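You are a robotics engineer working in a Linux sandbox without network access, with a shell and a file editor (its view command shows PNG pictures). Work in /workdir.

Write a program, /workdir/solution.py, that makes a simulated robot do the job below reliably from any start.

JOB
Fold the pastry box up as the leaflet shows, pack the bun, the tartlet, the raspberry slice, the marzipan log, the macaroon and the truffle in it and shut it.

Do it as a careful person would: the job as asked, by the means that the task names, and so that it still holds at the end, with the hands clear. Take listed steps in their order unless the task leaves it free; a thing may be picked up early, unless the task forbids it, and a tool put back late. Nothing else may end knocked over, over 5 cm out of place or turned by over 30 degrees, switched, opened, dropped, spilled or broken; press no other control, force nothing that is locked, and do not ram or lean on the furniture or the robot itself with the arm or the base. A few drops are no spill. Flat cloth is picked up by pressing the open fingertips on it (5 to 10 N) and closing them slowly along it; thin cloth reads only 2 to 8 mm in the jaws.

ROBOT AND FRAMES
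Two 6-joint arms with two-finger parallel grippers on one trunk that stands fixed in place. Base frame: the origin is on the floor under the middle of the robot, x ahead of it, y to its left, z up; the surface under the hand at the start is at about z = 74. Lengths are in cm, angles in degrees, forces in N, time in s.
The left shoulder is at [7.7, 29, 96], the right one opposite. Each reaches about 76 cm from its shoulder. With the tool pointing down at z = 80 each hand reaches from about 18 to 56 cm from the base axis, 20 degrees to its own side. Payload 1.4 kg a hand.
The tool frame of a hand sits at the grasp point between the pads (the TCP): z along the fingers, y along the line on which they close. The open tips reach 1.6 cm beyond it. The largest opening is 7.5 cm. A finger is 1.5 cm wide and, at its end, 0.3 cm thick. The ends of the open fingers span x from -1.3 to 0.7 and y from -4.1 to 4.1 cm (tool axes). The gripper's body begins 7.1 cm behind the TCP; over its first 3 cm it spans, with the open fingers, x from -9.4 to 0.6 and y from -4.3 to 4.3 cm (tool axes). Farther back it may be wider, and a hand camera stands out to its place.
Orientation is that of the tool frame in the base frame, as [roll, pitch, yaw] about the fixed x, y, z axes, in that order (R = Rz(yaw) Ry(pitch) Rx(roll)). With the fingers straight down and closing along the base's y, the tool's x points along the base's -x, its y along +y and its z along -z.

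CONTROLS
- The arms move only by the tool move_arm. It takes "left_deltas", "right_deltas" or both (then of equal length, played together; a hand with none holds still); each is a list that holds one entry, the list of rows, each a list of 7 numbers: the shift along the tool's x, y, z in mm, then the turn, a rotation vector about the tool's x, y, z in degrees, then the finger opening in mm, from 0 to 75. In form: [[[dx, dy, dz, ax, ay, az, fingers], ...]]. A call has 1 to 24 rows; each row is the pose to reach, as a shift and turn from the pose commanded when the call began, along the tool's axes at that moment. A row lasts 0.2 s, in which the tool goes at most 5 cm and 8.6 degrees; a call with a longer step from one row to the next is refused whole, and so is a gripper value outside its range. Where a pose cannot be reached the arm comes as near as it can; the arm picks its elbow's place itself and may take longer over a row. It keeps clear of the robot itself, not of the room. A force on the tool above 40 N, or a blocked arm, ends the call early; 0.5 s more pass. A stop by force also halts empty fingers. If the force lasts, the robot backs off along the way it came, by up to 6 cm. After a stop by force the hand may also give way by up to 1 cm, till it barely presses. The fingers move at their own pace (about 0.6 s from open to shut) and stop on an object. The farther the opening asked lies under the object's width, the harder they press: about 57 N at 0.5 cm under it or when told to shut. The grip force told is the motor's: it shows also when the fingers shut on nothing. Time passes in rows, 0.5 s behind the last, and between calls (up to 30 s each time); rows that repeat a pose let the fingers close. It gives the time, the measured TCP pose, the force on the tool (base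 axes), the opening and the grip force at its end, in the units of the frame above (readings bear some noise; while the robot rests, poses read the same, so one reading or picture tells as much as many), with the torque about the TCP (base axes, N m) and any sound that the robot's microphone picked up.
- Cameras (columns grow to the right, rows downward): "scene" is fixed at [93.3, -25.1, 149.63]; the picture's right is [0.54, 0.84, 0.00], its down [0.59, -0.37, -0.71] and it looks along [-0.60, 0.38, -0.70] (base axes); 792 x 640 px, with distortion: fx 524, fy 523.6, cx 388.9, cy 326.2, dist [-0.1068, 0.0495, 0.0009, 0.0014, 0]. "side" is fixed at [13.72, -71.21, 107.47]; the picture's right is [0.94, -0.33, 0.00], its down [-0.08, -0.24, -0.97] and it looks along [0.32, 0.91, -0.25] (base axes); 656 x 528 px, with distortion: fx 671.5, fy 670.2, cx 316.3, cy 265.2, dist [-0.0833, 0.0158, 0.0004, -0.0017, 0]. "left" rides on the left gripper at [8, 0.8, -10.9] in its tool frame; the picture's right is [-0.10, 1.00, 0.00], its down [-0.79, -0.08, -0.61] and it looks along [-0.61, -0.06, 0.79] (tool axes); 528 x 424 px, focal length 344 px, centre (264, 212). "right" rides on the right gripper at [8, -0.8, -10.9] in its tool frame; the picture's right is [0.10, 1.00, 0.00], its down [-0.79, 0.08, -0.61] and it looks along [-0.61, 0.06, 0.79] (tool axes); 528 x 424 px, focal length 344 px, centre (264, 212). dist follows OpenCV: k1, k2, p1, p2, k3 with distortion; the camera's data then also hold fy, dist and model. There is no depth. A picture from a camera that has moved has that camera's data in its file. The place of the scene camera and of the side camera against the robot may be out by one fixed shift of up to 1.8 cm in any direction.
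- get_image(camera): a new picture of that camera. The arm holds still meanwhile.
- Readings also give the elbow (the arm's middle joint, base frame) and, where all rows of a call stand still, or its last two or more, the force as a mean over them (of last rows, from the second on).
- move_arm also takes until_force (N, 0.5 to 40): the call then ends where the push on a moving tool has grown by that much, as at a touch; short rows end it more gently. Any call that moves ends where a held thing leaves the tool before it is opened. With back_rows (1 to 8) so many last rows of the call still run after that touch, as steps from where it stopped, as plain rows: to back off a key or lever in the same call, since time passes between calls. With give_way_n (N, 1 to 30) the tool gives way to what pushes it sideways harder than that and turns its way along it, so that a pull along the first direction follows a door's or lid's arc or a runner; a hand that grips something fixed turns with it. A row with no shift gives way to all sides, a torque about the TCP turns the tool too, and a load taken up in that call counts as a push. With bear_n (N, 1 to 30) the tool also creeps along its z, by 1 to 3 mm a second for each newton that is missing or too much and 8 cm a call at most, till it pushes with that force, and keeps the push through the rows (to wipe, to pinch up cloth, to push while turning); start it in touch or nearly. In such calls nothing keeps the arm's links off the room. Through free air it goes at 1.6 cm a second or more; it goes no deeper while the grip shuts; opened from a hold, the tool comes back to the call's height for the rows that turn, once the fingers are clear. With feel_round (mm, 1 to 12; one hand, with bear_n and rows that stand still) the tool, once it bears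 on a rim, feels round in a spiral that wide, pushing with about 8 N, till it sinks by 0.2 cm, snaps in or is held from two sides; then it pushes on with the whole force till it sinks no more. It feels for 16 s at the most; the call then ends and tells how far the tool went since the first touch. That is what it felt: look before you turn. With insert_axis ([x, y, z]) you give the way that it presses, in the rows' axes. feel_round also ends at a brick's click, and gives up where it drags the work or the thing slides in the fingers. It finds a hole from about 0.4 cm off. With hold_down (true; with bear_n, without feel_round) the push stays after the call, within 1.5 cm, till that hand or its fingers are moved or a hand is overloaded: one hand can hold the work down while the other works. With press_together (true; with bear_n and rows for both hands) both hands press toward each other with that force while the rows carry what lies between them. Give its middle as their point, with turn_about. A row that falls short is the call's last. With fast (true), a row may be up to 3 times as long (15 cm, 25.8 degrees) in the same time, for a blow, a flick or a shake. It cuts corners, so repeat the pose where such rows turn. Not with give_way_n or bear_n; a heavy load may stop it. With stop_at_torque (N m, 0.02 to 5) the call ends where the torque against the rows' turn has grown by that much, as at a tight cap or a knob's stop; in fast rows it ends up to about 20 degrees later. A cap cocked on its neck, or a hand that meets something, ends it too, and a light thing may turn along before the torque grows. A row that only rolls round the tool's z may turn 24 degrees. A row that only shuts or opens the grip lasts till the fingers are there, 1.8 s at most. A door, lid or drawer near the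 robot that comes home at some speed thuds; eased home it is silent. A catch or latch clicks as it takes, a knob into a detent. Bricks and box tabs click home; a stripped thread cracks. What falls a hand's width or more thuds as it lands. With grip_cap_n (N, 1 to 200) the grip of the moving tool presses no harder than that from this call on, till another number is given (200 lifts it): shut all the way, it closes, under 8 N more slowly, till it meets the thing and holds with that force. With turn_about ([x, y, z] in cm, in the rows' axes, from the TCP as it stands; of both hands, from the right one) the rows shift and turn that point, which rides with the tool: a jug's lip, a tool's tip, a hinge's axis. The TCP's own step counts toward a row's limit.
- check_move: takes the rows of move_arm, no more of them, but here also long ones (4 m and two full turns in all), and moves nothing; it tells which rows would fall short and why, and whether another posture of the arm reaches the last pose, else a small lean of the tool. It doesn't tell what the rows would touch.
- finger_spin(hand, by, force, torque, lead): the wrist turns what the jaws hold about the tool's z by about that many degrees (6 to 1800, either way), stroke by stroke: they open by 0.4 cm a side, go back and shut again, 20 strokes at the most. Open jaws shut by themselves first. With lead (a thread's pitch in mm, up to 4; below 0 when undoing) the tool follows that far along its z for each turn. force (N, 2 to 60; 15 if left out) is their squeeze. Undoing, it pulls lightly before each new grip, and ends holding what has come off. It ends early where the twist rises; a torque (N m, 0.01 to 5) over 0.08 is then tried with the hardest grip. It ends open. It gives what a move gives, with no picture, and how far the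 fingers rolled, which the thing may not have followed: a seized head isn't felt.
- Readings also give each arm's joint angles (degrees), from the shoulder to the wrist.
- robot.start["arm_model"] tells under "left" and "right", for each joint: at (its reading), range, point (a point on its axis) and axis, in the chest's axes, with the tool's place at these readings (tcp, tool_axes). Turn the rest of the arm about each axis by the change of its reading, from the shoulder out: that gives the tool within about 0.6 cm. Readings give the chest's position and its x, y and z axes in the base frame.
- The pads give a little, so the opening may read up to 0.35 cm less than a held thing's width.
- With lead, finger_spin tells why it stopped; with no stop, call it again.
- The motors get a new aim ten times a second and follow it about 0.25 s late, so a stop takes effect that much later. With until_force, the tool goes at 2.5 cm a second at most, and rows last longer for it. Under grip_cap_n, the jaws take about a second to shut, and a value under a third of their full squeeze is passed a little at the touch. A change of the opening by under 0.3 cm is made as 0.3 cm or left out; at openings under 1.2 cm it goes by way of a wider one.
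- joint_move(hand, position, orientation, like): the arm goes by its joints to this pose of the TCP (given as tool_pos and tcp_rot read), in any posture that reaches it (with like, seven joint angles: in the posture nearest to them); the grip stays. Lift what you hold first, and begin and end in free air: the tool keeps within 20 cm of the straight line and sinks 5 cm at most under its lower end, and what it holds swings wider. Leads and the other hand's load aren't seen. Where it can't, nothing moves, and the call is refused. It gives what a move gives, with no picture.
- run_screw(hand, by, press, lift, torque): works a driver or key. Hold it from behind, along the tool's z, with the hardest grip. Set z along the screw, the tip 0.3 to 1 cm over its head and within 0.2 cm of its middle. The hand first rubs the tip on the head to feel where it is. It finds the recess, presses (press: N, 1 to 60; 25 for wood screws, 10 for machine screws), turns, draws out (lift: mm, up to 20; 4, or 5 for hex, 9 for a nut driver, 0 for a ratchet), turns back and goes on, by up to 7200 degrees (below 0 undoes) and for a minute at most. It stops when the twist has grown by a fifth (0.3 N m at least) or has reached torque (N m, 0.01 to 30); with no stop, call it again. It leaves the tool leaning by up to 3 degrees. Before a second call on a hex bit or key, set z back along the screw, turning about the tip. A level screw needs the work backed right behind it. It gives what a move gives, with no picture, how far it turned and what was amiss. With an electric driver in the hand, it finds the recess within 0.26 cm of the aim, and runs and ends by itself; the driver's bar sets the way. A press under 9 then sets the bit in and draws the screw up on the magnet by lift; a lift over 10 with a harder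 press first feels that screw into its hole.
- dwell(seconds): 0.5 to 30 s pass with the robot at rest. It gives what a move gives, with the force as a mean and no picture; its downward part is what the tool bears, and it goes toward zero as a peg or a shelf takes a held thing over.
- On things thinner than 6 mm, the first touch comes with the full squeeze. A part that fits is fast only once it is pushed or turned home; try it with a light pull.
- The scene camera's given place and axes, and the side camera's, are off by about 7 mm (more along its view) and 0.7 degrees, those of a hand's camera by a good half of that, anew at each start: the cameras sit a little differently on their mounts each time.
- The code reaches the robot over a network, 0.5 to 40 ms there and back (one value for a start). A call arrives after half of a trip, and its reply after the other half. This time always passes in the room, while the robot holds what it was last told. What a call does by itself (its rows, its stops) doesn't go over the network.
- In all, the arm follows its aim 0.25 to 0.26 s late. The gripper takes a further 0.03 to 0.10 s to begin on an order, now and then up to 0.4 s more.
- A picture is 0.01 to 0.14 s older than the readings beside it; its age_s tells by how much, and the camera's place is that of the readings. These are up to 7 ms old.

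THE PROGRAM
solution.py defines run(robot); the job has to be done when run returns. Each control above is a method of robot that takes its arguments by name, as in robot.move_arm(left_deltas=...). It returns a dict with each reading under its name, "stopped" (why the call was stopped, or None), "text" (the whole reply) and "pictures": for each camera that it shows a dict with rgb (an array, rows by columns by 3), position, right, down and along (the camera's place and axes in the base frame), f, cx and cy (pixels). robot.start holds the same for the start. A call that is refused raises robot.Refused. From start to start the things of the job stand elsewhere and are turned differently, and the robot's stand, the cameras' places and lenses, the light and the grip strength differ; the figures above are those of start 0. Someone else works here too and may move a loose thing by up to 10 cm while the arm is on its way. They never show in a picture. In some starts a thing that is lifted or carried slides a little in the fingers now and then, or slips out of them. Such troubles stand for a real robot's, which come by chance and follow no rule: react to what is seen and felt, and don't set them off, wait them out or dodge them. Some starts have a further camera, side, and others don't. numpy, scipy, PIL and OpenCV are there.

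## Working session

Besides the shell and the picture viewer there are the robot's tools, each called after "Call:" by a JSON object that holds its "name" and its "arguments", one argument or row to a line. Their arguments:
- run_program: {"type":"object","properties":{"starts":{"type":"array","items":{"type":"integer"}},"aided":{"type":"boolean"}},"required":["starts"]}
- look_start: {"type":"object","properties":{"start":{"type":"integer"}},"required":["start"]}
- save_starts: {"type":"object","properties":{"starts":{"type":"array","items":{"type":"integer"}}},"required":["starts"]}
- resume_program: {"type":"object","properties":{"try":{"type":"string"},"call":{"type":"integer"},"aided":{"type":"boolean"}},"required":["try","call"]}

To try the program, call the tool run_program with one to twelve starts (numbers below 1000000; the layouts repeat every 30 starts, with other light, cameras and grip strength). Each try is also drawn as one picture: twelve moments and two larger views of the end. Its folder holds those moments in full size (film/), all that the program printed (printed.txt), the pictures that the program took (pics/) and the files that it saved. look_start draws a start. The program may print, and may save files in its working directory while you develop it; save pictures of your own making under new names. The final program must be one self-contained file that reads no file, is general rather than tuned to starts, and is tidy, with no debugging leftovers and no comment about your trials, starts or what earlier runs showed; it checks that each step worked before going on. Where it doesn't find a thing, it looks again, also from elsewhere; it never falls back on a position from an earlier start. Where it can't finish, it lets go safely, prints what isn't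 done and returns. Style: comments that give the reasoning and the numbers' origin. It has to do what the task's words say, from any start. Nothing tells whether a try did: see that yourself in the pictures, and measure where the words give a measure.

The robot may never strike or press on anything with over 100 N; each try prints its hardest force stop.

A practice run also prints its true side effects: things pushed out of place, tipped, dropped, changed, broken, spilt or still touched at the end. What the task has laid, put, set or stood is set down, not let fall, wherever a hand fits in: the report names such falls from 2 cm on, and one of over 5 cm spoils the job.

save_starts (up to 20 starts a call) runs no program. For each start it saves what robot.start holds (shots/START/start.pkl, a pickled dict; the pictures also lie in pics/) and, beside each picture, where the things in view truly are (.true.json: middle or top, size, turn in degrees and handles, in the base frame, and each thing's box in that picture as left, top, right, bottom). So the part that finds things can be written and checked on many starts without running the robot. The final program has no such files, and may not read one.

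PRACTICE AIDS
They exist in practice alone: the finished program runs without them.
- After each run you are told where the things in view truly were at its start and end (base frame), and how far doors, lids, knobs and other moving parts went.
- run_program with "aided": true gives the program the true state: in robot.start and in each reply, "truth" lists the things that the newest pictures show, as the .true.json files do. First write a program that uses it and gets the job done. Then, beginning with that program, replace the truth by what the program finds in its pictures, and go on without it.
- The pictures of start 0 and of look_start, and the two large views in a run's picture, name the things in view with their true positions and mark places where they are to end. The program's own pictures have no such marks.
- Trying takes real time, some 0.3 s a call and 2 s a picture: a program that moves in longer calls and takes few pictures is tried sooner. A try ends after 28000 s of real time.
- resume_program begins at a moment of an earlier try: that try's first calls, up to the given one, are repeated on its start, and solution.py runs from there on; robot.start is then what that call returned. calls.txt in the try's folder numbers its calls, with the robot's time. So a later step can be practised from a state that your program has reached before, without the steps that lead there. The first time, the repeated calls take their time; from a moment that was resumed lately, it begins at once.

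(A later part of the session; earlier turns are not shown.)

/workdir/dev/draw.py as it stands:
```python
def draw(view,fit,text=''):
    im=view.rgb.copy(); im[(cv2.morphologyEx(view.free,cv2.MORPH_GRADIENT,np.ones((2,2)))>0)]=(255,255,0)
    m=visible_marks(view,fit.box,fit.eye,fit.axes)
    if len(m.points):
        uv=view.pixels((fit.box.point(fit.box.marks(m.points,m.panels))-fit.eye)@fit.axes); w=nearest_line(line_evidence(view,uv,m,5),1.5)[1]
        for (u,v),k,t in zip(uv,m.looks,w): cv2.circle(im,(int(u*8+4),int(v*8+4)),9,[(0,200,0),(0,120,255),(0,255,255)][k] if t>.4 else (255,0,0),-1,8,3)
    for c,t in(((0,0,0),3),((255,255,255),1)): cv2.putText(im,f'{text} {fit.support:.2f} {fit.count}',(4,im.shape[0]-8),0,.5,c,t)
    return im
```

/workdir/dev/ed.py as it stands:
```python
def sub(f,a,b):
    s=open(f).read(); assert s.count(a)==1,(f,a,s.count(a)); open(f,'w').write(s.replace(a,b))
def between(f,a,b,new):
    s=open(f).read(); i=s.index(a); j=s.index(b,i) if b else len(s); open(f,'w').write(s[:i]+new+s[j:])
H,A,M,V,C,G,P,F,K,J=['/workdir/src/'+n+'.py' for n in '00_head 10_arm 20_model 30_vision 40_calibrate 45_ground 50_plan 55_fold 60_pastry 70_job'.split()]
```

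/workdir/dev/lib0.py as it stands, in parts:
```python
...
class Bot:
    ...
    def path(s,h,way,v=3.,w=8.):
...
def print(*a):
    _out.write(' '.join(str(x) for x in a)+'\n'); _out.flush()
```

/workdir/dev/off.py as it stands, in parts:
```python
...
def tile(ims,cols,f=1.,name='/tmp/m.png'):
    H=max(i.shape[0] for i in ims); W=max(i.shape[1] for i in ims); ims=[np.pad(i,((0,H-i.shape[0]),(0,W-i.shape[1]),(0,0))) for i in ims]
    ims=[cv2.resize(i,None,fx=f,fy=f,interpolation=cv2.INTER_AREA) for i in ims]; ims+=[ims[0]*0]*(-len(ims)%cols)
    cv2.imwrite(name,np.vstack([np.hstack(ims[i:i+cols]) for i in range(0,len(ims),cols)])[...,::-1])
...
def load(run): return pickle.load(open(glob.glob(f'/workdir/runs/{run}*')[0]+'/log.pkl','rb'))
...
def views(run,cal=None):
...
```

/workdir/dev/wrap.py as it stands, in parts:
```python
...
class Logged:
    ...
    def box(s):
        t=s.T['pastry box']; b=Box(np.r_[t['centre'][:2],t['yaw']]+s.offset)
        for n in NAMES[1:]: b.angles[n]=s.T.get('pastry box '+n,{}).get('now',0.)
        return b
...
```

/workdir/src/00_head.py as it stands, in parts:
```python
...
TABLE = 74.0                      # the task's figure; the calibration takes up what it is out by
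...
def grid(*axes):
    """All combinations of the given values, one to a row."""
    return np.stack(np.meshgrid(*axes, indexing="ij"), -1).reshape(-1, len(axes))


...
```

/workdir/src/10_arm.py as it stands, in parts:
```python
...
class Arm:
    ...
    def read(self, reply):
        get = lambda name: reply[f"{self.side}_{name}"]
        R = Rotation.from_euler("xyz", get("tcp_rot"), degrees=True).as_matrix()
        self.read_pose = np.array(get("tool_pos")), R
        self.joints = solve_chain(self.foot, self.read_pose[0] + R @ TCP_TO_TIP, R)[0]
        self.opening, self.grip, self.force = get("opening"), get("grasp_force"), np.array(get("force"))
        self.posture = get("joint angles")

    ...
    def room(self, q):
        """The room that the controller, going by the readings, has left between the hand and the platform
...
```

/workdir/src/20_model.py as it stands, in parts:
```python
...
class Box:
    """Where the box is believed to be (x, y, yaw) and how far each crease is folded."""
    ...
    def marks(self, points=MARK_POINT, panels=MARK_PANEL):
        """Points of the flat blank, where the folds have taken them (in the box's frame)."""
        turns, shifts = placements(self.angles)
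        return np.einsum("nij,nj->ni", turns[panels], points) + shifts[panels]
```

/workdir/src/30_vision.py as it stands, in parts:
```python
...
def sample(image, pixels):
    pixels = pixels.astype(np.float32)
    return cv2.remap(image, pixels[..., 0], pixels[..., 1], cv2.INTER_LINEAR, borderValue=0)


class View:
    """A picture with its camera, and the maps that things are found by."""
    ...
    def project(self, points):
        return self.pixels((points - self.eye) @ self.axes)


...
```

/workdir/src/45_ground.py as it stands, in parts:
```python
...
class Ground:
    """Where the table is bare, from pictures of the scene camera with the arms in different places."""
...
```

```bash
cd /workdir && sed -n '/MARK sides/,$p' runs/096_start2019/out.txt | cut -c1-170; cat src/50_plan.py src/45_ground.py
```

```text
== MARK sides 158
>> comfort -4.00
>> plan -0.33
>> 158 slide H9,4f-1 [35. 41.  4.] 91
159 l 9.5,4.3,10.95 z-1,0 o3.39 g0 f1,3,-1
160 l 9.7,4.4,7.76 z-1,0 o3.39 g0 f1,-0,2
162 l 9.6,4.2,6.68 z-1,0 o3.39 g0 f-4,-4,1
163 l 9.4,4.2,2.69 z-1,0 o0.20 g55 f-1,-2,1 rS=88
164 l 9.4,3.8,2.78 z-1,2 o0.23 g55 f2,5,2 F=1 B=-1 @25.3,10.4,-61.2 t1
165 l 9.3,4.0,2.40 z-4,2 o0.23 g55 f1,1,1 F=0 B=-0 rS=86 @20.8,20.2,-23.2 t0
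166 l 9.0,4.2,2.61 z-1,0 o0.20 g55 f-1,-1,-1 B=2 rS=88 @27.4,35.0,-9.2 t2
167 l 9.1,4.3,2.71 z-2,0 o0.20 g55 f-2,-2,1 lS=81 @34.4,40.1,4.8 t3
168 l 9.1,4.4,2.72 z-1,0 o0.20 g55 f1,-0,1 @34.7,40.2,4.8 t3
169 l 9.1,4.3,7.61 z-2,0 o3.00 g0 f-5,-3,-1 B=-0 rS=82 @34.7,40.2,4.8 t0
170 l 2.5,-9.7,16.93 z-3,13 o0.00 g42 f4,1,1
172 l -10.1,-0.4,17.30 z12,-1 o0.00 g41 f-2,-2,-1
173 l -10.5,0.5,17.09 z14,-1 o0.00 g42 f1,0,1
>> 174 look @34.7,40.4,4 err -0.1,0.2,-1.0 s0.88
>> comfort -0.25
>> plan -0.25
175 l -10.0,5.8,21.68 z0,-0 o0.00 g42 f-3,-3,-4
>> 175 cal right False [0. 0. 0. 0. 0. 0. 0. 0. 0.]
176 l -10.5,0.4,17.17 z14,-1 o0.00 g42 f1,1,1
178 l 1.2,-9.3,17.33 z-2,12 o0.00 g42 f-8,1,-2
179 l 2.5,-9.9,17.01 z-2,14 o0.00 g42 f-7,2,-2
>> 180 look @34.7,40.4,4 err -0.0,0.2,-1.1 s0.88
181 l -9.8,6.2,21.86 z0,0 o0.00 g42 f-2,-4,-2
>> 181 cal right False [0. 0. 0. 0. 0. 0. 0. 0. 0.]
182 l -10.4,0.4,17.12 z14,-1 o0.00 g42 f2,2,1
184 l 1.2,-9.2,17.24 z-2,12 o0.00 g42 f-6,-0,-3
185 l 2.4,-10.0,17.07 z-2,13 o0.00 g42 f-4,2,-1
>> 186 look @34.7,40.4,4 err -0.0,0.1,-1.1 s0.88
187 l -9.8,6.1,21.67 z-0,0 o0.00 g41 f1,0,-0
>> 187 cal right False [0. 0. 0. 0. 0. 0. 0. 0. 0.]
188 l -10.4,0.3,17.10 z14,-1 o0.00 g42 f2,1,0
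190 l 1.3,-9.3,17.40 z-2,12 o0.00 g42 f-4,1,-1
191 l 2.6,-10.0,17.06 z-2,13 o0.00 g42 f-2,1,-0
>> 192 look @34.7,40.4,4 err -0.0,0.2,-1.1 s0.87
!! GiveUp the right hand can't make out the box
END 192 None
# -------------------------------------------------------------------------- a place for each step

# No one place of the box suits every fold, and the table has little room to spare.  So each step
# names its needs: for a hand, the poses (in the box's frame) of each way in which it could be done.
Need = namedtuple("Need", "arm ways")
COMFORT = np.array([6.0, 1.5, 2.0])     # to spare: degrees in the joints, cm to obstacles, cm to the table's edge
HOME = np.array([37, 22, 0])            # the place that suits most steps; staying near it saves moves


def margins(arm, step, places):
    turns = rotations(UP, places[:, 2])
    return arm.margin(np.c_[places[:, :2], np.full(len(places), TABLE)] + turns @ step.tip, turns @ step.R)


def hand_points(arm, step):
    """The hand's outermost points: fingertips, finger roots and plates, camera."""
    half = step.opening / 2
    points = [(x, sign * (half + y), z)
              for x, y, z in ((0, 0.3, 0), (0, 1.4, -3.5), (0, 2.8, -8), (-9.4, 2.8, -7)) for sign in (1, -1)]
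    return step.tip + np.array(points + [arm.camera_place + 2.5 * X]) @ step.R.T


def box_comfort(ground, box, places):
    room = ground.room_for(places, box.marks()[MARK_KIND == CUT][::4])
    return room / COMFORT[1], (places[:, 0] - 7 - ground.edge) / COMFORT[2]


def comfort(ground, box, places, needs):
    """How well each place suits the needs (1 is well, 0 is barely), and the best way for each need."""
    total, chosen = np.minimum(np.minimum(*box_comfort(ground, box, places)), 1.8), []
    for arm, ways in needs:
        scores = []
        for steps in ways.values():
            score = np.where(total > -1.5, 3.0, -2)
            for step in steps:
                live = np.flatnonzero(score > -1.5)
                parts = [score[live], margins(arm, step, places[live]) / COMFORT[0],
                         ground.room_for(places[live], hand_points(arm, step)) / COMFORT[1] + 0.5]
                if step.force is not None and step.force[2] < -5:     # a press needs the table under it
                    pressed = places[live, 0] + (rotations(UP, places[live, 2]) @ step.at)[:, 0]
                    parts.append((pressed - ground.edge) / COMFORT[2])
                score[live] = np.min(parts, 0)
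            scores.append(score)
        # Ways are listed best first; a later one has to be clearly easier.
        preferred = np.argmax(np.minimum(scores, 1) - 0.02 * np.arange(len(ways))[:, None], 0)
        total = np.minimum(total, np.max(scores, 0))
        chosen.append([list(ways)[k] for k in preferred])
    return total, chosen


def plan_slide(ground, box, arm, grips, needs):
    """The place that suits the needs best, and the grip and the path that take the box there."""
    axes = [np.arange(box.place[k] - (box.place[k] - low) // 1, high) for k, low, high in ((0, 22, 56), (1, 0, 46))]
    axes.append(box.place[2] + np.arange(-129, 130, 3))
    places = grid(*axes)
    index = np.arange(len(places)).reshape([len(axis) for axis in axes])
    start = np.abs(places - box.place).sum(1).argmin()
    room, support = box_comfort(ground, box, places)
    toll = 1 + 10 * np.clip(1.5 - room, 0, 10) ** 2 + 4 * np.clip(-2 - support, 0, 10) ** 2
    a, b = (np.concatenate([np.moveaxis(index, k, 0)[part].ravel() for k in range(3)])
            for part in (slice(-1), slice(1, None)))

    routes = []
    for step in grips:
        dear = toll + 10 * np.clip(4 - margins(arm, step, places), 0, 30) ** 2
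        graph = coo_matrix(((dear[a] + dear[b]) / 2, (a, b)), shape=(len(places),) * 2)
        routes.append((*dijkstra(graph, directed=False, indices=start, return_predecessors=True), dear))
    costs = np.array([cost + dear[start] for cost, _, dear in routes])
    goals = np.flatnonzero((room > -0.5) & (support > -0.5) & (costs.min(0) < costs.min() + 6000))
    if not len(goals):
        return -np.inf, None, None
    worth = comfort(ground, box, places[goals], needs)[0]
    cost, from_home = costs.min(0)[goals], np.linalg.norm((places[goals] - HOME) / [40, 40, 100], axis=1)
    best = np.argmax(np.minimum(worth, 1.1) - 0.1 * np.log1p(cost / 30) - cost / 1000 - from_home)
    choice = costs[:, goals[best]].argmin()
    path = [goals[best]]
    while path[-1] != start:
        path.append(routes[choice][1][path[-1]])
    # A running mean takes the stairs out of the grid's path.
    path = places[path[::-1]]
    padded = np.pad(path, ((2, 4), (0, 0)), "edge")
    return worth[best], choice, np.mean([padded[k:k + len(path) + 2] for k in range(5)], 0)


# ---------------------------------------------------------------------------------- the free table

class Ground:
    """Where the table is bare, from pictures of the scene camera with the arms in different places."""
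    CELL = 0.5
    XS, YS = np.arange(5, 90, CELL), np.arange(-45, 80, CELL)

    def __init__(self, views, box):
        cells = grid(self.XS, self.YS, [TABLE]).reshape(len(self.XS), len(self.YS), 3)
        under = ray_hits(1e4 * UP, (cells.reshape(-1, 3) - box.origin) @ box.R, *placements(box.angles))
        off_blank = self.distance(np.isfinite(under.min(0)).reshape(cells.shape[:2]))
        seen, bare, dark = np.any([self.classify(view, cells, off_blank) for view in views], 0)
        blank = off_blank < 1.3
        # The near edge runs across the robot's front, and the blank lies on the table.
        firm = self.shape(bare | blank & seen, cv2.MORPH_OPEN, 1.5)[:, (self.YS > 0) & (self.YS < 55)]
        firsts = [self.XS[column.argmax()] for column in firm.T if column.any()]
        self.edge = min(np.percentile(firsts, 20), box.point(box.marks())[:, 0].min() + 5)

        # A hidden cell is taken to be like the nearest one seen.  Slivers of table colour are no room,
        # and specks such as knots in the wood are no obstacles.
        nearest = tuple(distance_transform_edt(~seen, return_distances=False, return_indices=True))
        free = self.shape(bare[nearest] | blank, cv2.MORPH_OPEN, 1.5)
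        labels = cv2.connectedComponents(np.uint8(free), connectivity=4)[1]
        free = self.shape(labels == labels.flat[off_blank.argmin()], cv2.MORPH_CLOSE, 1)
        # The board is the one broad dark patch.  A hand may pass over it, but not over what else there is.
        # The box may overhang the near edge, where all but the board is the floor or the robot itself.
        board = (dark & ~bare)[nearest] & ~free & (self.XS > self.edge + 2)[:, None]
        by_board = self.distance(self.shape(self.shape(board, cv2.MORPH_CLOSE, 3), cv2.MORPH_OPEN, 6)) < 5
        free |= (self.XS < self.edge + 14)[:, None] & ~by_board
        self.room = [self.distance(~clear) - self.distance(clear) for clear in (free, free | by_board)]

    def distance(self, mask):
        return distance_transform_edt(~mask) * self.CELL

    def shape(self, mask, how, radius):
        disc = cv2.getStructuringElement(cv2.MORPH_ELLIPSE, (int(2 * radius / self.CELL) + 1,) * 2)
        return cv2.morphologyEx(np.uint8(mask), how, disc) > 0

    def classify(self, view, cells, off_blank):
        """The cells seen, those bare, and those of dark wood.  The table's colour drifts with the glare,
        so it is learnt round the blank and followed outward."""
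        uv = view.project(cells)
        seen = sample(view.free, uv) > 0.9
        colour = np.stack([sample(view.tan, uv), sample(cv2.blur(view.light, (3, 3)), uv)], -1)
        expected = np.median(colour[seen & (off_blank > 1.3) & (off_blank < 4)], 0)
        spread = lambda a: cv2.GaussianBlur(a, (0, 0), 7 / self.CELL).reshape(a.shape)
        for reach in (4, 7, 10, 14, 18, 24, 30, 40):
            tan, light = np.moveaxis(colour - expected, -1, 0)
            # The leaflet is 0.15 bluer than the table; shade makes the table a little redder as well as darker.
            bare = seen & (abs(tan + 0.15 * light) < 0.055) & (light > -0.4) & (light < 0.2)
            trusted = np.float32(bare & (off_blank > 1.3) & (off_blank < reach))[..., None]
            expected = (spread(colour * trusted) + 1e-3 * expected) / (spread(trusted) + 1e-3)
        return seen, bare, seen & (tan > 0.08) & (light < -0.45)

    def room_for(self, places, points):
        """How near, at each place of the box, these points of its frame come to an obstacle (below 0
        inside one).  The pastries on their board are 3 cm high, and the leaflet leans back."""
        room = np.full(len(places), np.inf)
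        c, s = cos(places[:, 2]), sin(places[:, 2])
        for x, y, z in points:
            i = np.clip((places[:, 0] + c * x - s * y - self.XS[0]) / self.CELL + 0.5, 0, len(self.XS) - 1).astype(int)
            k = np.clip((places[:, 1] + s * x + c * y - self.YS[0]) / self.CELL + 0.5, 0, len(self.YS) - 1).astype(int)
            room = np.minimum(room, self.room[int(z > 3.3)][i, k] + 0.2 * max(z, 0))
        return room
```

```bash
cd /workdir && grep -n "heard" src/*.py; grep -n "def lock_front" src/55_fold.py; sed -n '/^def lock_front/,/^def lid_needs/p' src/55_fold.py | head -120; grep -n "def make_out" -A48 src/30_vision.py; grep -n "\.wait(" src/*.py
```

```text
src/10_arm.py:183:        self.heard = ""
src/10_arm.py:188:        self.heard += reply["text"]
src/55_fold.py:367:    job.heard = ""
src/55_fold.py:378:        if "click" in job.heard or not again:
src/70_job.py:107:        self.heard += reply["text"]
src/70_job.py:333:        self.heard = ""
src/70_job.py:334:        locked = lambda: angles()["front wall"] > 80 and self.hook() > 165 and "click" in self.heard
358:def lock_front(job, way):
def lock_front(job, way):
    arm, at = job.right, lambda *a: scoop_step(way, *a)
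    squeezing = lambda z, down: at(-8.3, z, 0, 1, 0, down)._replace(opening=0)
    astride = [at(-9.3, 7, 0, 6), at(-9.3, 1.8, 0, 6)]
    if job.hook() < 145:
        tuck_front(job, way)
    else:
        job.approach(arm, astride[0])
        job.act(arm, astride, 0.3)
    job.heard = ""
    for again in (True, False):
        # The full squeeze brings the tabs over their slots, and a light one, sliding down, draws them in.
        job.act(arm, [at(-8.3, 1.8, 0, 2.3)] * 2 + [squeezing(1.8, 0)] * 6)
        if not 0.7 < arm.opening < 1.1:                   # the two walls with an ear between them read 0.85
            break
        job.act(arm, [squeezing(1.8, 0)] * 3, grip_cap_n=8)
        job.act(arm, [squeezing(1.2, 6)] + [squeezing(0.7, 12)] * 6 + [squeezing(1, 3)], 0.15, grip_cap_n=8)
        job.act(arm, [at(-9, 1.9, 0, 2.4)] * 3 + [at(-9, 7, 0, 2.4), at(-7.6, 7, 36, 0)], 0.4, grip_cap_n=FREE_GRIP)
        # The backs of the fingers press the rim's inner edge down, which takes the tabs home.
        job.act(arm, [at(-6.8, 5.5, 36, 0)] + [at(-6.8, 4.5, 36, 0, 0, 5)] * 8 + [at(-7.6, 7, 36, 0)], 0.2)
        if "click" in job.heard or not again:
            return
        job.act(arm, astride, 0.3)
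    job.act(arm, [at(-9.5, 1.9, 0, 6)] * 3 + [at(-9.5, 6.5, 10, 6)], 0.4)


# ----------------------------------------------------------------------- the back wall and the lid

def backward(angle):
    return np.array([0, cos(angle), sin(angle)])


def flap_step(flip, back, opening, depth=2.0):
    """A grip on the lid's flap, with the back wall and the lid raised as one by `back`."""
    return Hinge(8.15 * Y + 20.15 * backward(back), (0, 1, 0), flip).gripping(min(82 + back, 138), opening, depth)


def push_step(skew, angle, along, slope, gap=0.0):
    """Shut fingertips, pointing down at `slope`, `along` cm up the outside of the lid, which stands at
    `angle` to the table.  The back wall takes 0.82 of that angle until it is upright.  While the lid is
    flatter than the fingers' backs (20 degrees), its end rests on them."""
    off = HALF_CARD + 0.3 + gap + (15.35 - along) * np.tan(np.radians(max(slope + 20 - angle, 0)))
    z = unit(skew * X - backward(slope))
    x = unit(-X + z * z[0])
    return Step(8.15 * Y + 4.8 * backward(min(0.82 * angle, 90)) + along * backward(angle) + off * backward(angle - 90),
                np.column_stack([x, np.cross(z, x), z]), 0)


def behind_lid(skew, angle):
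    """The first poses of a push: over the lid's end, under it, and by its outside."""
    _, y, z = 8.15 * Y + 4.8 * backward(0.82 * angle) + 15.35 * backward(angle)
    near = push_step(skew, angle, 13, 40, 0.5)
    return [push_step(skew, angle, 13, 70)._replace(tip=np.array([0, y + 3.7, z + 7])),
            near._replace(tip=np.array([0, y + 2, max(near.tip[2], 4)])), near]


def raising_step(skew, angle):
    return push_step(skew, angle, np.interp(angle, (65, 90), (13, 12)), np.interp(angle, (40, 115), (40, 60)))


def shutting_step(skew, angle):
    return push_step(skew, angle, np.interp(angle, (55, 100), (12, 9)), np.interp(angle, (55, 160), (42, 60)))


def tucker_step(way, y, z):
    return Hinge((0, 0, 0), (0, -1, 0), *way).step(-y, z, -45, 0)


def lid_needs(job):
254:def make_out(views, box, guesses):
255-    """Fits the box's place, and for each list of guesses the angles of the creases that all of them name."""
256-    groups = [[name for name in group[0] if all(name in guess for guess in group)] for group in guesses]
257-    creases = sum(groups, [])
258-    fit = fit_box(views, box, unknown=creases)
259-    if fit.support < 0.65:
260-        fit = max(fit, find_box(views, box, 6, 18, 0.7, creases), key=merit)
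261-    box = fit.box
262-    if fit.support < 0.5:
263-        return fit
264-    for k, group in enumerate(guesses):
265-        box = best_guess(views, box, group, sum(groups[k + 1:], []))
266-    return fit_box(views, box, creases, blurs=(4, 3, 2, 1.5, 1.5), roam=0.5)
267-
268-
src/55_fold.py:96:        job.wait(5 if roll == top else 1.5)
src/55_fold.py:134:    job.wait(hold)
src/55_fold.py:164:    job.wait(8)
src/55_fold.py:219:    job.wait(8)
src/55_fold.py:287:    job.wait(5)
src/55_fold.py:323:    job.wait(5)
src/55_fold.py:336:    job.wait(4)
src/55_fold.py:448:    job.wait(5)
src/55_fold.py:469:    job.wait(6)
src/55_fold.py:509:    job.wait(8)
src/70_job.py:416:            self.wait(0.7)                       # emptied fingers take that long to shut
```

```bash
cd /workdir && grep -l "Ground" dev/t*.py; cat > dev/t58.py <<'EOF'
exec(open('/workdir/dev/off.py').read())
import zlib
run=sys.argv[1]; M=pickle.load(open(f'/workdir/runs/{run}/marks.pkl','rb')); d=pickle.loads(M['bearings'][1])
g=Ground.__new__(Ground); g.__dict__.update(pickle.loads(zlib.decompress(d['extra']['ground']))); box=Box(*d['box'])
print('edge',g.edge,box.place)
ims=[]
for n,c,v,tb,arm in views(run):
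    if n>M['bearings'][0]: break
    if c=='scene':
        v.eye,v.axes=d['extra']['mount']; cells=grid(g.XS,g.YS,[TABLE]).reshape(len(g.XS),len(g.YS),3)
        uv=v.project(cells); im=sample(v.rgb,uv); im=(im*(0.5+0.5*sample(v.free,uv))[...,None]).astype(np.uint8)
        im=cv2.resize(im,None,fx=3,fy=3)
        for r,col in zip(g.room,((255,0,0),(0,0,255))):
            cs,_=cv2.findContours(np.uint8(cv2.resize(np.float32(r),None,fx=3,fy=3)>0),cv2.RETR_LIST,cv2.CHAIN_APPROX_NONE); cv2.drawContours(im,cs,-1,col,1)
        ims.append(im[::-1,::-1]); raw=v.rgb
tile(ims+[raw],2,1)
EOF
python dev/t58.py 096_start2019
```

```text
dev/t21.py
dev/t6.py
dev/t7.py
dev/t8.py
edge 13.0 [  33.45   20.91 -108.24]
```

View /tmp/m.png

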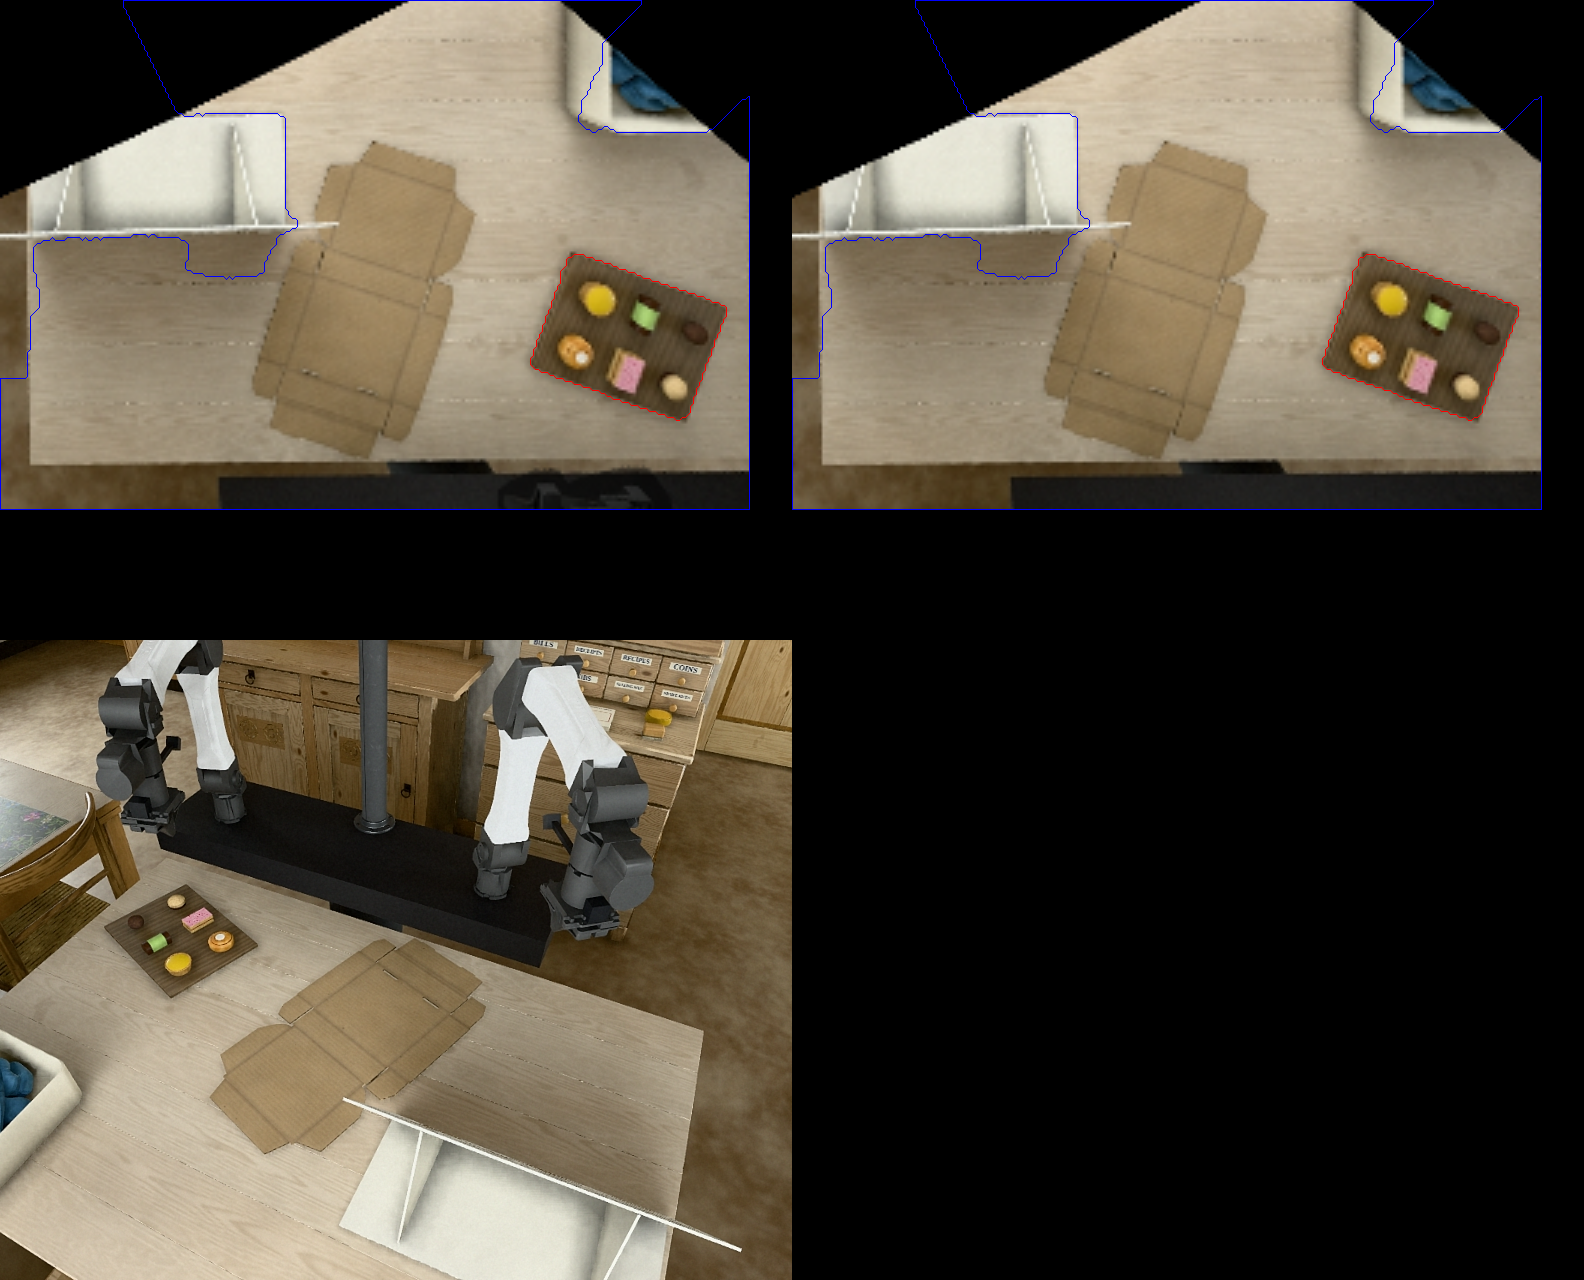

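```bash
cd /workdir && cat dev/t21.py | head -40; cat > dev/t59.py <<'EOF'
exec(open('/workdir/dev/off.py').read())
# cache the scene pictures of the bearings of all runs
import zlib
os.makedirs('/tmp/gr',exist_ok=True)
for d in sorted(glob.glob('/workdir/runs/0[7-9]*_start*')):
    run=d.split('/')[-1]
    if os.path.exists(f'/tmp/gr/{run}.pkl') or not os.path.exists(d+'/marks.pkl'): continue
    M=pickle.load(open(d+'/marks.pkl','rb'))
    if 'bearings' not in M: continue
    D=pickle.loads(M['bearings'][1]); V=[]
    log=load(run); T=log[0][5]; del log
    for n,c,v,tb,arm in views(run):
        if n>M['bearings'][0]: break
        if c=='scene': V.append((v.picture,v.free.astype(np.uint8)))
    pickle.dump((V,D['extra']['mount'],D['box'],D['offset']),open(f'/tmp/gr/{run}.pkl','wb')); print(run,len(V),flush=True)
EOF
python dev/t59.py | wc -l; ls /tmp/gr | tr '\n' ' '; cat shots/9/pics/000_scene.true.json | python -c "
import json,sys
for t in json.load(sys.stdin)['things']: print(t['name'],t['centre'],t['size'],t['yaw'])" | head -30
```

```text
exec(open('/workdir/dev/off.py').read())
class Rb: pass
def scene(s):
    st=start(int(s)); rb=Rb(); rb.start=st; job=Job(rb); V=[View(st['pictures']['scene'],None,[job.left,job.right])]; T=truths(int(s)); b=Box((*T['pastry box']['centre'][:2],T['pastry box']['yaw']))
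    f=sight_of_box(V[0],b); V[0].eye,V[0].axes=f.eye,f.axes; job.box=b; job.ground=Ground(V,b); g=job.ground
    P=np.array([T[k]['centre'][:2] for k in PASTRIES if k in T])
    if 'pastry board' in T: c=np.array(T['pastry board']['centre'][:2]); yaw=T['pastry board']['yaw']
    else: c=P.mean(0); yaw=T[[k for k in LONG if k in T][0]]['yaw']
    q=(grid(g.XS,g.YS)-c)@turn(UP,yaw)[:2,:2]; board=((abs(q[:,0])<10)&(abs(q[:,1])<13.5)).reshape(g.board.shape); by=g.distance(board)<8
    free=((g.room[0]>0)|by)&~board; g.room=[g.distance(~k)-g.distance(k) for k in(free,free|by)]
    b.angles.update(LOCKED,**dict.fromkeys(EARS,88),**{'back wall':43,'lid':8,'left lid wing':88,'right lid wing':88,'lid flap':80})
    return job,T,c
if __name__=='__main__':
  P=grid(np.arange(22,50,1.5),np.arange(0,32,1.5),np.arange(-60,40,6))
  for s in sys.argv[1:]:
    job,T,c=scene(s); b=job.box; t=time.time()
    pk=comfort(job.ground,b,P,[put_need(job.right,b,n) for n in('bun','marzipan log','macaroon')])[0]; ld=comfort(job.ground,b,P,lid_needs(job))[0]; both=np.minimum(pk,ld)
    print(s,'e%.0f'%job.ground.edge,'board',c.round(0),'pack %.1f'%pk.max(),P[pk.argmax()],'lid %.1f'%ld.max(),P[ld.argmax()],'both %.1f'%both.max(),P[both.argmax()],flush=True)
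52
073_start34.pkl 073_start41.pkl 073_start43.pkl 073_start48.pkl 073_start54.pkl 073_start56.pkl 073_start58.pkl 073_start59.pkl 076_start34.pkl 076_start40.pkl 076_start41.pkl 076_start43.pkl 076_start44.pkl 076_start48.pkl 076_start54.pkl 076_start56.pkl 081_start33.pkl 081_start38.pkl 081_start39.pkl 081_start40.pkl 081_start41.pkl 081_start42.pkl 081_start43.pkl 081_start44.pkl 081_start48.pkl 081_start53.pkl 081_start54.pkl 081_start56.pkl 082_start60.pkl 082_start61.pkl 082_start62.pkl 082_start64.pkl 082_start65.pkl 082_start66.pkl 082_start67.pkl 082_start70.pkl 082_start75.pkl 082_start76.pkl 082_start77.pkl 082_start79.pkl 096_start2010.pkl 096_start2012.pkl 096_start2014.pkl 096_start2016.pkl 096_start2017.pkl 096_start2018.pkl 096_start2019.pkl 096_start2021.pkl 096_start2022.pkl 096_start2023.pkl 096_start2024.pkl 096_start2025.pkl pastry box [33.6, 20.1, 74.1] [18.3, 16.3, 0.3] -109.0
bun [32.1, -15.8, 75.8] [5.0, 5.0, 2.0] -20.0Traceback (most recent call last):
  File "<string>", line 3, in <module>
    for t in json.load(sys.stdin)['things']: print(t['name'],t['centre'],t['size'],t['yaw'])
                                                             ~^^^^^^^^^^
KeyError: 'centre'
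```

```bash
cd /workdir && cat > dev/t60.py <<'EOF'
exec(open('/workdir/dev/off.py').read())
def ground_of_run(run):
    V,mount,bx,off=pickle.load(open(f'/tmp/gr/{run}.pkl','rb')); vs=[]
    for pic,free in V:
        v=View(pic,None,[],mount); v.free=np.float32(free); vs.append(v)
    return Ground(vs,Box(*bx)),vs,Box(*bx)
def drawn(g,vs,k=1.5):
    cells=grid(g.XS,g.YS,[TABLE]).reshape(len(g.XS),len(g.YS),3); v=vs[-1]
    uv=v.project(cells); im=sample(v.rgb,uv); im=(im*(0.5+0.5*sample(v.free,uv))[...,None]).astype(np.uint8); im=cv2.resize(im,None,fx=k,fy=k)
    for r,col in zip(g.room,((255,0,0),(0,0,255))):
        cs,_=cv2.findContours(np.uint8(cv2.resize(np.float32(r),None,fx=k,fy=k)>0),cv2.RETR_LIST,cv2.CHAIN_APPROX_NONE); cv2.drawContours(im,cs,-1,col,1)
    return np.ascontiguousarray(im[::-1,::-1])
if __name__=='__main__':
    runs=sorted(os.path.basename(f)[:-4] for a in sys.argv[1:] for f in glob.glob(f'/tmp/gr/{a}*.pkl')); ims=[]
    for run in runs:
        g,vs,b=ground_of_run(run); im=drawn(g,vs); cv2.putText(im,run.split('start')[1]+' (%d)'%(int(run.split('start')[1])%30),(3,14),0,.5,(255,255,0),1); ims.append(im)
    tile(ims,5)
EOF
cat > /tmp/a.py <<'EOF'
__name__='x'
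exec(open('/workdir/dev/t60.py').read())
g,vs,b=ground_of_run('096_start2019'); v=vs[-1]
for y in (25,35,42,50,60):
    P=np.array([(x,y,74.) for x in range(30,56,2)])[None]; uv=v.project(P)
    print(y,'tan',sample(v.tan,uv)[0]); print('   light',sample(cv2.blur(v.light,(3,3)),uv)[0])
P=np.array([(x,y,74.) for x,y in((25,-20),(30,-10),(38,-14),(30,-25),(42,-20),(38,-32),(60,-10),(58,-15),(66,-22),(66,-10))])[None]; uv=v.project(P); print(sample(v.tan,uv)[0],sample(v.light,uv)[0])
EOF
python /tmp/a.py; python dev/t60.py 096 082
```

```text
25 tan [0.51 0.53 0.5  0.51 0.5  0.5  0.48 0.46 0.48 0.46 0.46 0.18 0.47]
   light [4.77 4.76 4.82 4.79 4.79 4.81 4.87 4.89 4.92 4.92 4.91 5.2  4.95]
35 tan [0.58 0.56 0.52 0.37 0.27 0.28 0.29 0.4  0.38 0.41 0.43 0.05 0.08]
   light [4.58 4.62 4.65 4.7  4.88 4.87 4.86 4.69 4.71 4.65 4.58 5.41 5.25]
42 tan [0.24 0.26 0.27 0.27 0.31 0.31 0.32 0.47 0.43 0.43 0.44 0.04 0.08]
   light [4.95 4.91 4.88 4.86 4.76 4.77 4.73 4.55 4.58 4.6  4.56 5.19 4.81]
50 tan [0.25 0.26 0.28 0.3  0.33 0.33 0.34 0.37 0.42 0.4  0.35 0.08 0.08]
   light [4.91 4.9  4.85 4.82 4.78 4.74 4.72 4.7  4.64 4.63 4.64 5.11 5.27]
60 tan [0.27 0.24 0.32 0.31 0.35 0.35 0.31 0.34 0.36 0.42 0.37 0.09 0.08]
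   light [4.89 4.93 4.82 4.83 4.76 4.74 4.74 4.75 4.71 4.64 4.63 4.98 5.25]
[0.54 0.6  0.52 0.34 1.16 0.55 0.2  0.21 0.29 0.19] [4.29 4.35 4.48 5.11 4.93 4.25 5.22 5.17 4.75 5.22]
```

View /tmp/m.png

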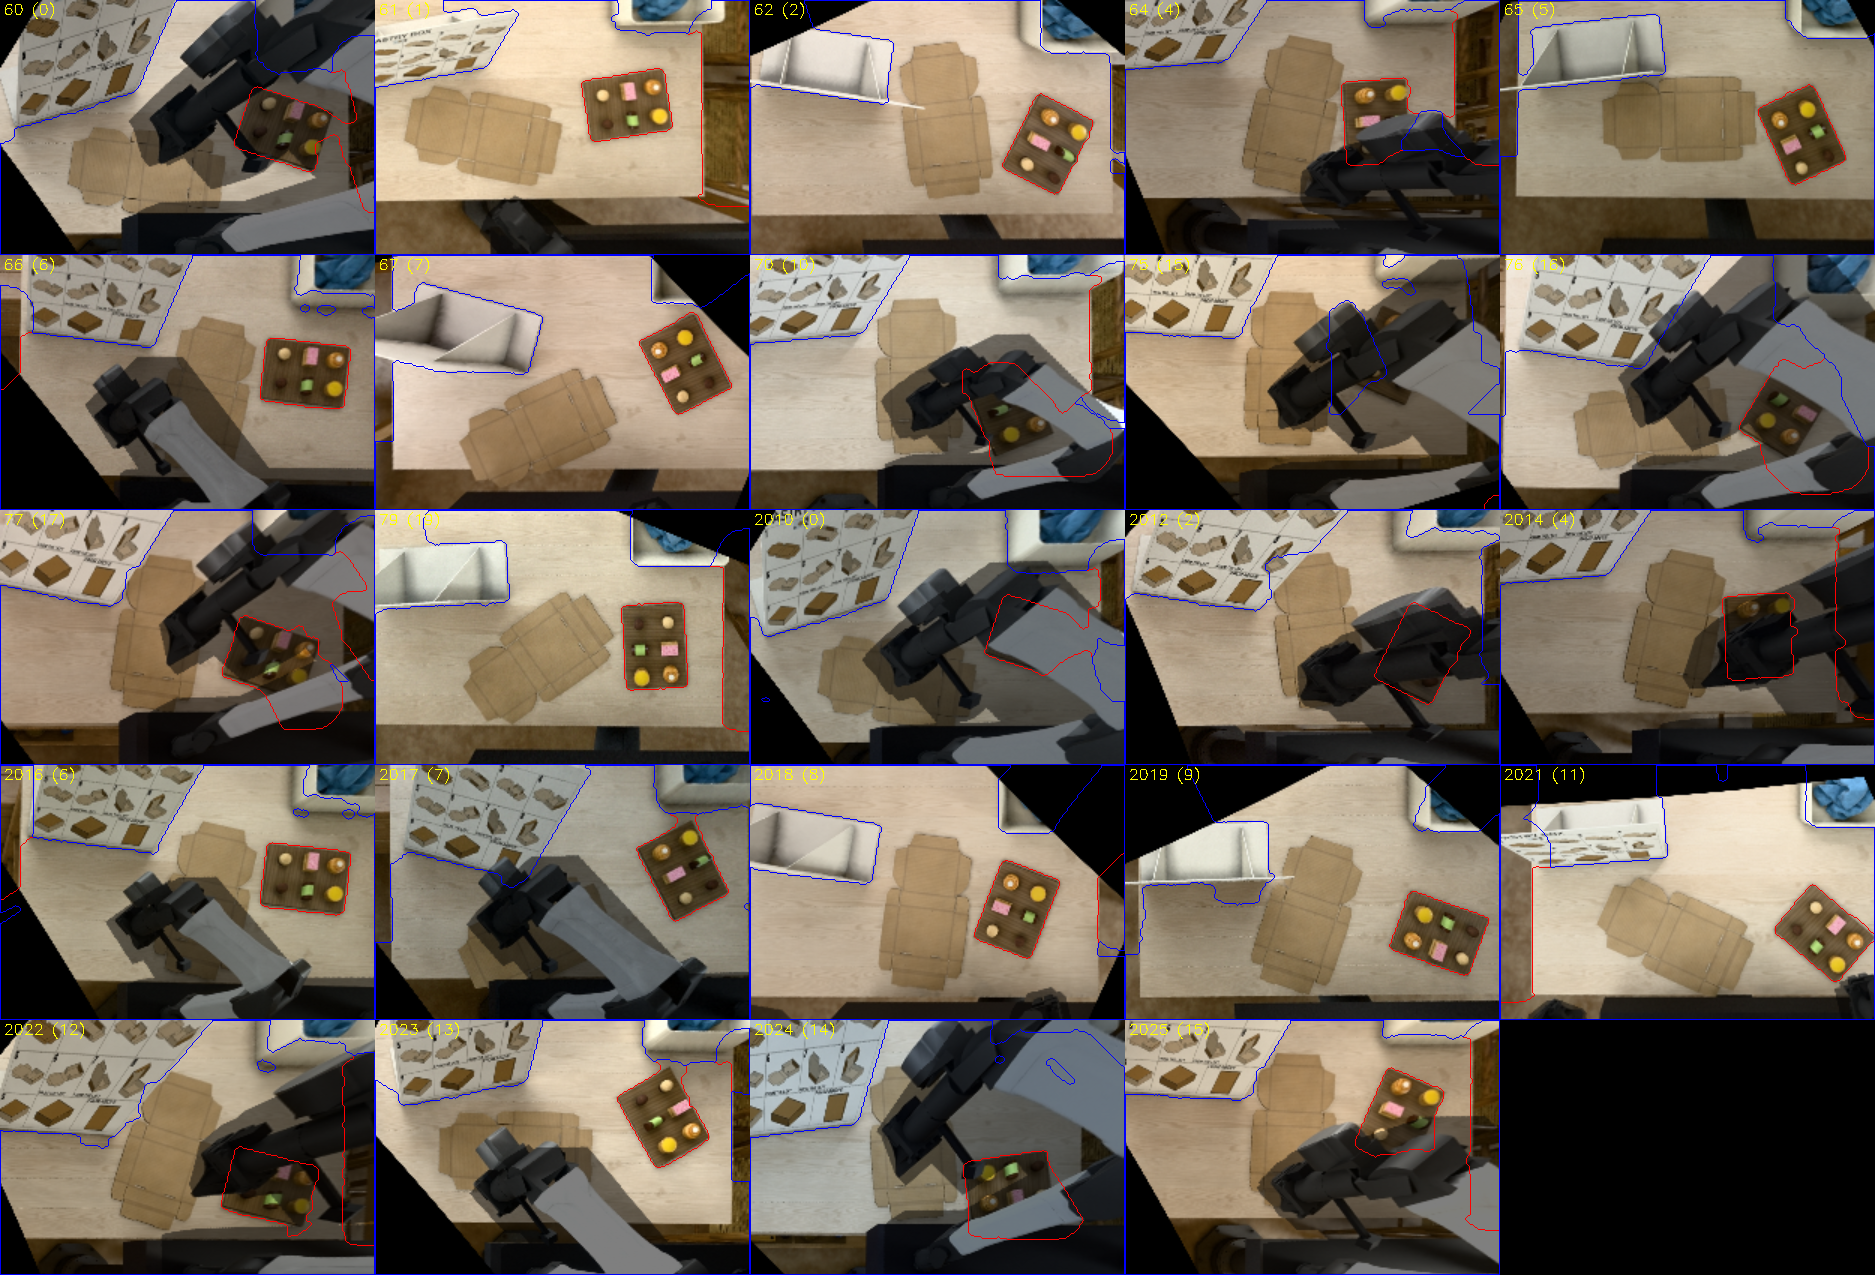

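```bash
cd /workdir && cat > dev/t61.py <<'EOF'
__name__='x'
exec(open('/workdir/dev/t60.py').read())
res={}
for f in sorted(glob.glob('/tmp/gr/*.pkl')):
    run=os.path.basename(f)[:-4]; res[run]=ground_of_run(run)
if sys.argv[1]=='save': pickle.dump({k:(v[0].room,v[0].edge) for k,v in res.items()},open('/tmp/gr_old.pk','wb'))
else:
    old=pickle.load(open('/tmp/gr_old.pk','rb')); ims=[]
    for run,(g,vs,b) in res.items():
        zone=((g.XS>g.edge)&(g.XS<66))[:,None]&((g.YS>-25)&(g.YS<62))
        gain=((g.room[0]>0)&(old[run][0][0]<=0)&zone); loss=((g.room[0]<=0)&(old[run][0][0]>0)&zone)
        big=lambda m:cv2.morphologyEx(np.uint8(m),cv2.MORPH_OPEN,np.ones((3,3),np.uint8)).sum()/4
        if big(gain)>12 or big(loss)>12 or g.edge!=old[run][1]:
            print(run,big(gain),big(loss),g.edge,old[run][1])
            im=drawn(g,vs); G=cv2.resize(np.uint8(gain),None,fx=1.5,fy=1.5)[::-1,::-1]>0; Ls=cv2.resize(np.uint8(loss),None,fx=1.5,fy=1.5)[::-1,::-1]>0
            im[G]=im[G]*[.5,1,.5]+[0,0,0]; im[Ls]=im[Ls]*[1,.4,1]; cv2.putText(im,run[4:],(3,14),0,.5,(255,255,0),1); ims.append(im)
    tile(ims[:20],5)
EOF
python dev/t61.py save && python - <<'EOF'
exec(open('/workdir/dev/ed.py').read())
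sub(G,"""            # The leaflet is 0.15 bluer than the table; shade makes the table a little redder as well as darker.
            bare = seen & (abs(tan + 0.15 * light) < 0.055) & (light > -0.4) & (light < 0.2)
""","""            # The leaflet is 0.15 bluer than the table.  Shade reddens the table by 0.15 to 0.5 of what it darkens it.
            bare = seen & (tan + 0.15 * light > -0.055) & (tan + np.minimum(0.15 * light, 0.5 * light) < 0.055)
            bare &= (light > -0.4) & (light < 0.2)
""")
EOF
python dev/t61.py cmp
```

```text
073_start41 0.0 0.0 10.0 11.0
073_start54 19.75 0.0 18.3 18.5
073_start56 0.0 0.0 28.0 28.5
073_start58 81.75 0.0 20.0 19.5
076_start40 20.0 9.0 19.0 19.0
076_start41 0.0 0.0 10.0 11.0
076_start44 0.0 20.25 18.5 18.5
076_start54 27.25 0.0 18.3 18.5
076_start56 0.0 0.0 28.0 28.5
081_start39 0.0 0.0 12.0 12.5
081_start40 20.0 9.0 19.0 19.0
081_start41 0.0 0.0 10.0 11.0
081_start44 0.0 71.0 18.5 18.5
081_start54 23.5 31.75 18.5 18.5
081_start56 0.0 0.0 28.0 28.5
082_start67 0.0 0.0 13.0 14.0
082_start77 0.0 0.0 18.0 19.0
082_start79 0.0 0.0 18.0 18.5
096_start2014 0.0 0.0 20.5 22.5
096_start2019 102.75 9.0 13.0 13.0
096_start2022 30.5 5.0 17.0 17.0
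096_start2025 0.0 0.0 20.5 22.0
```

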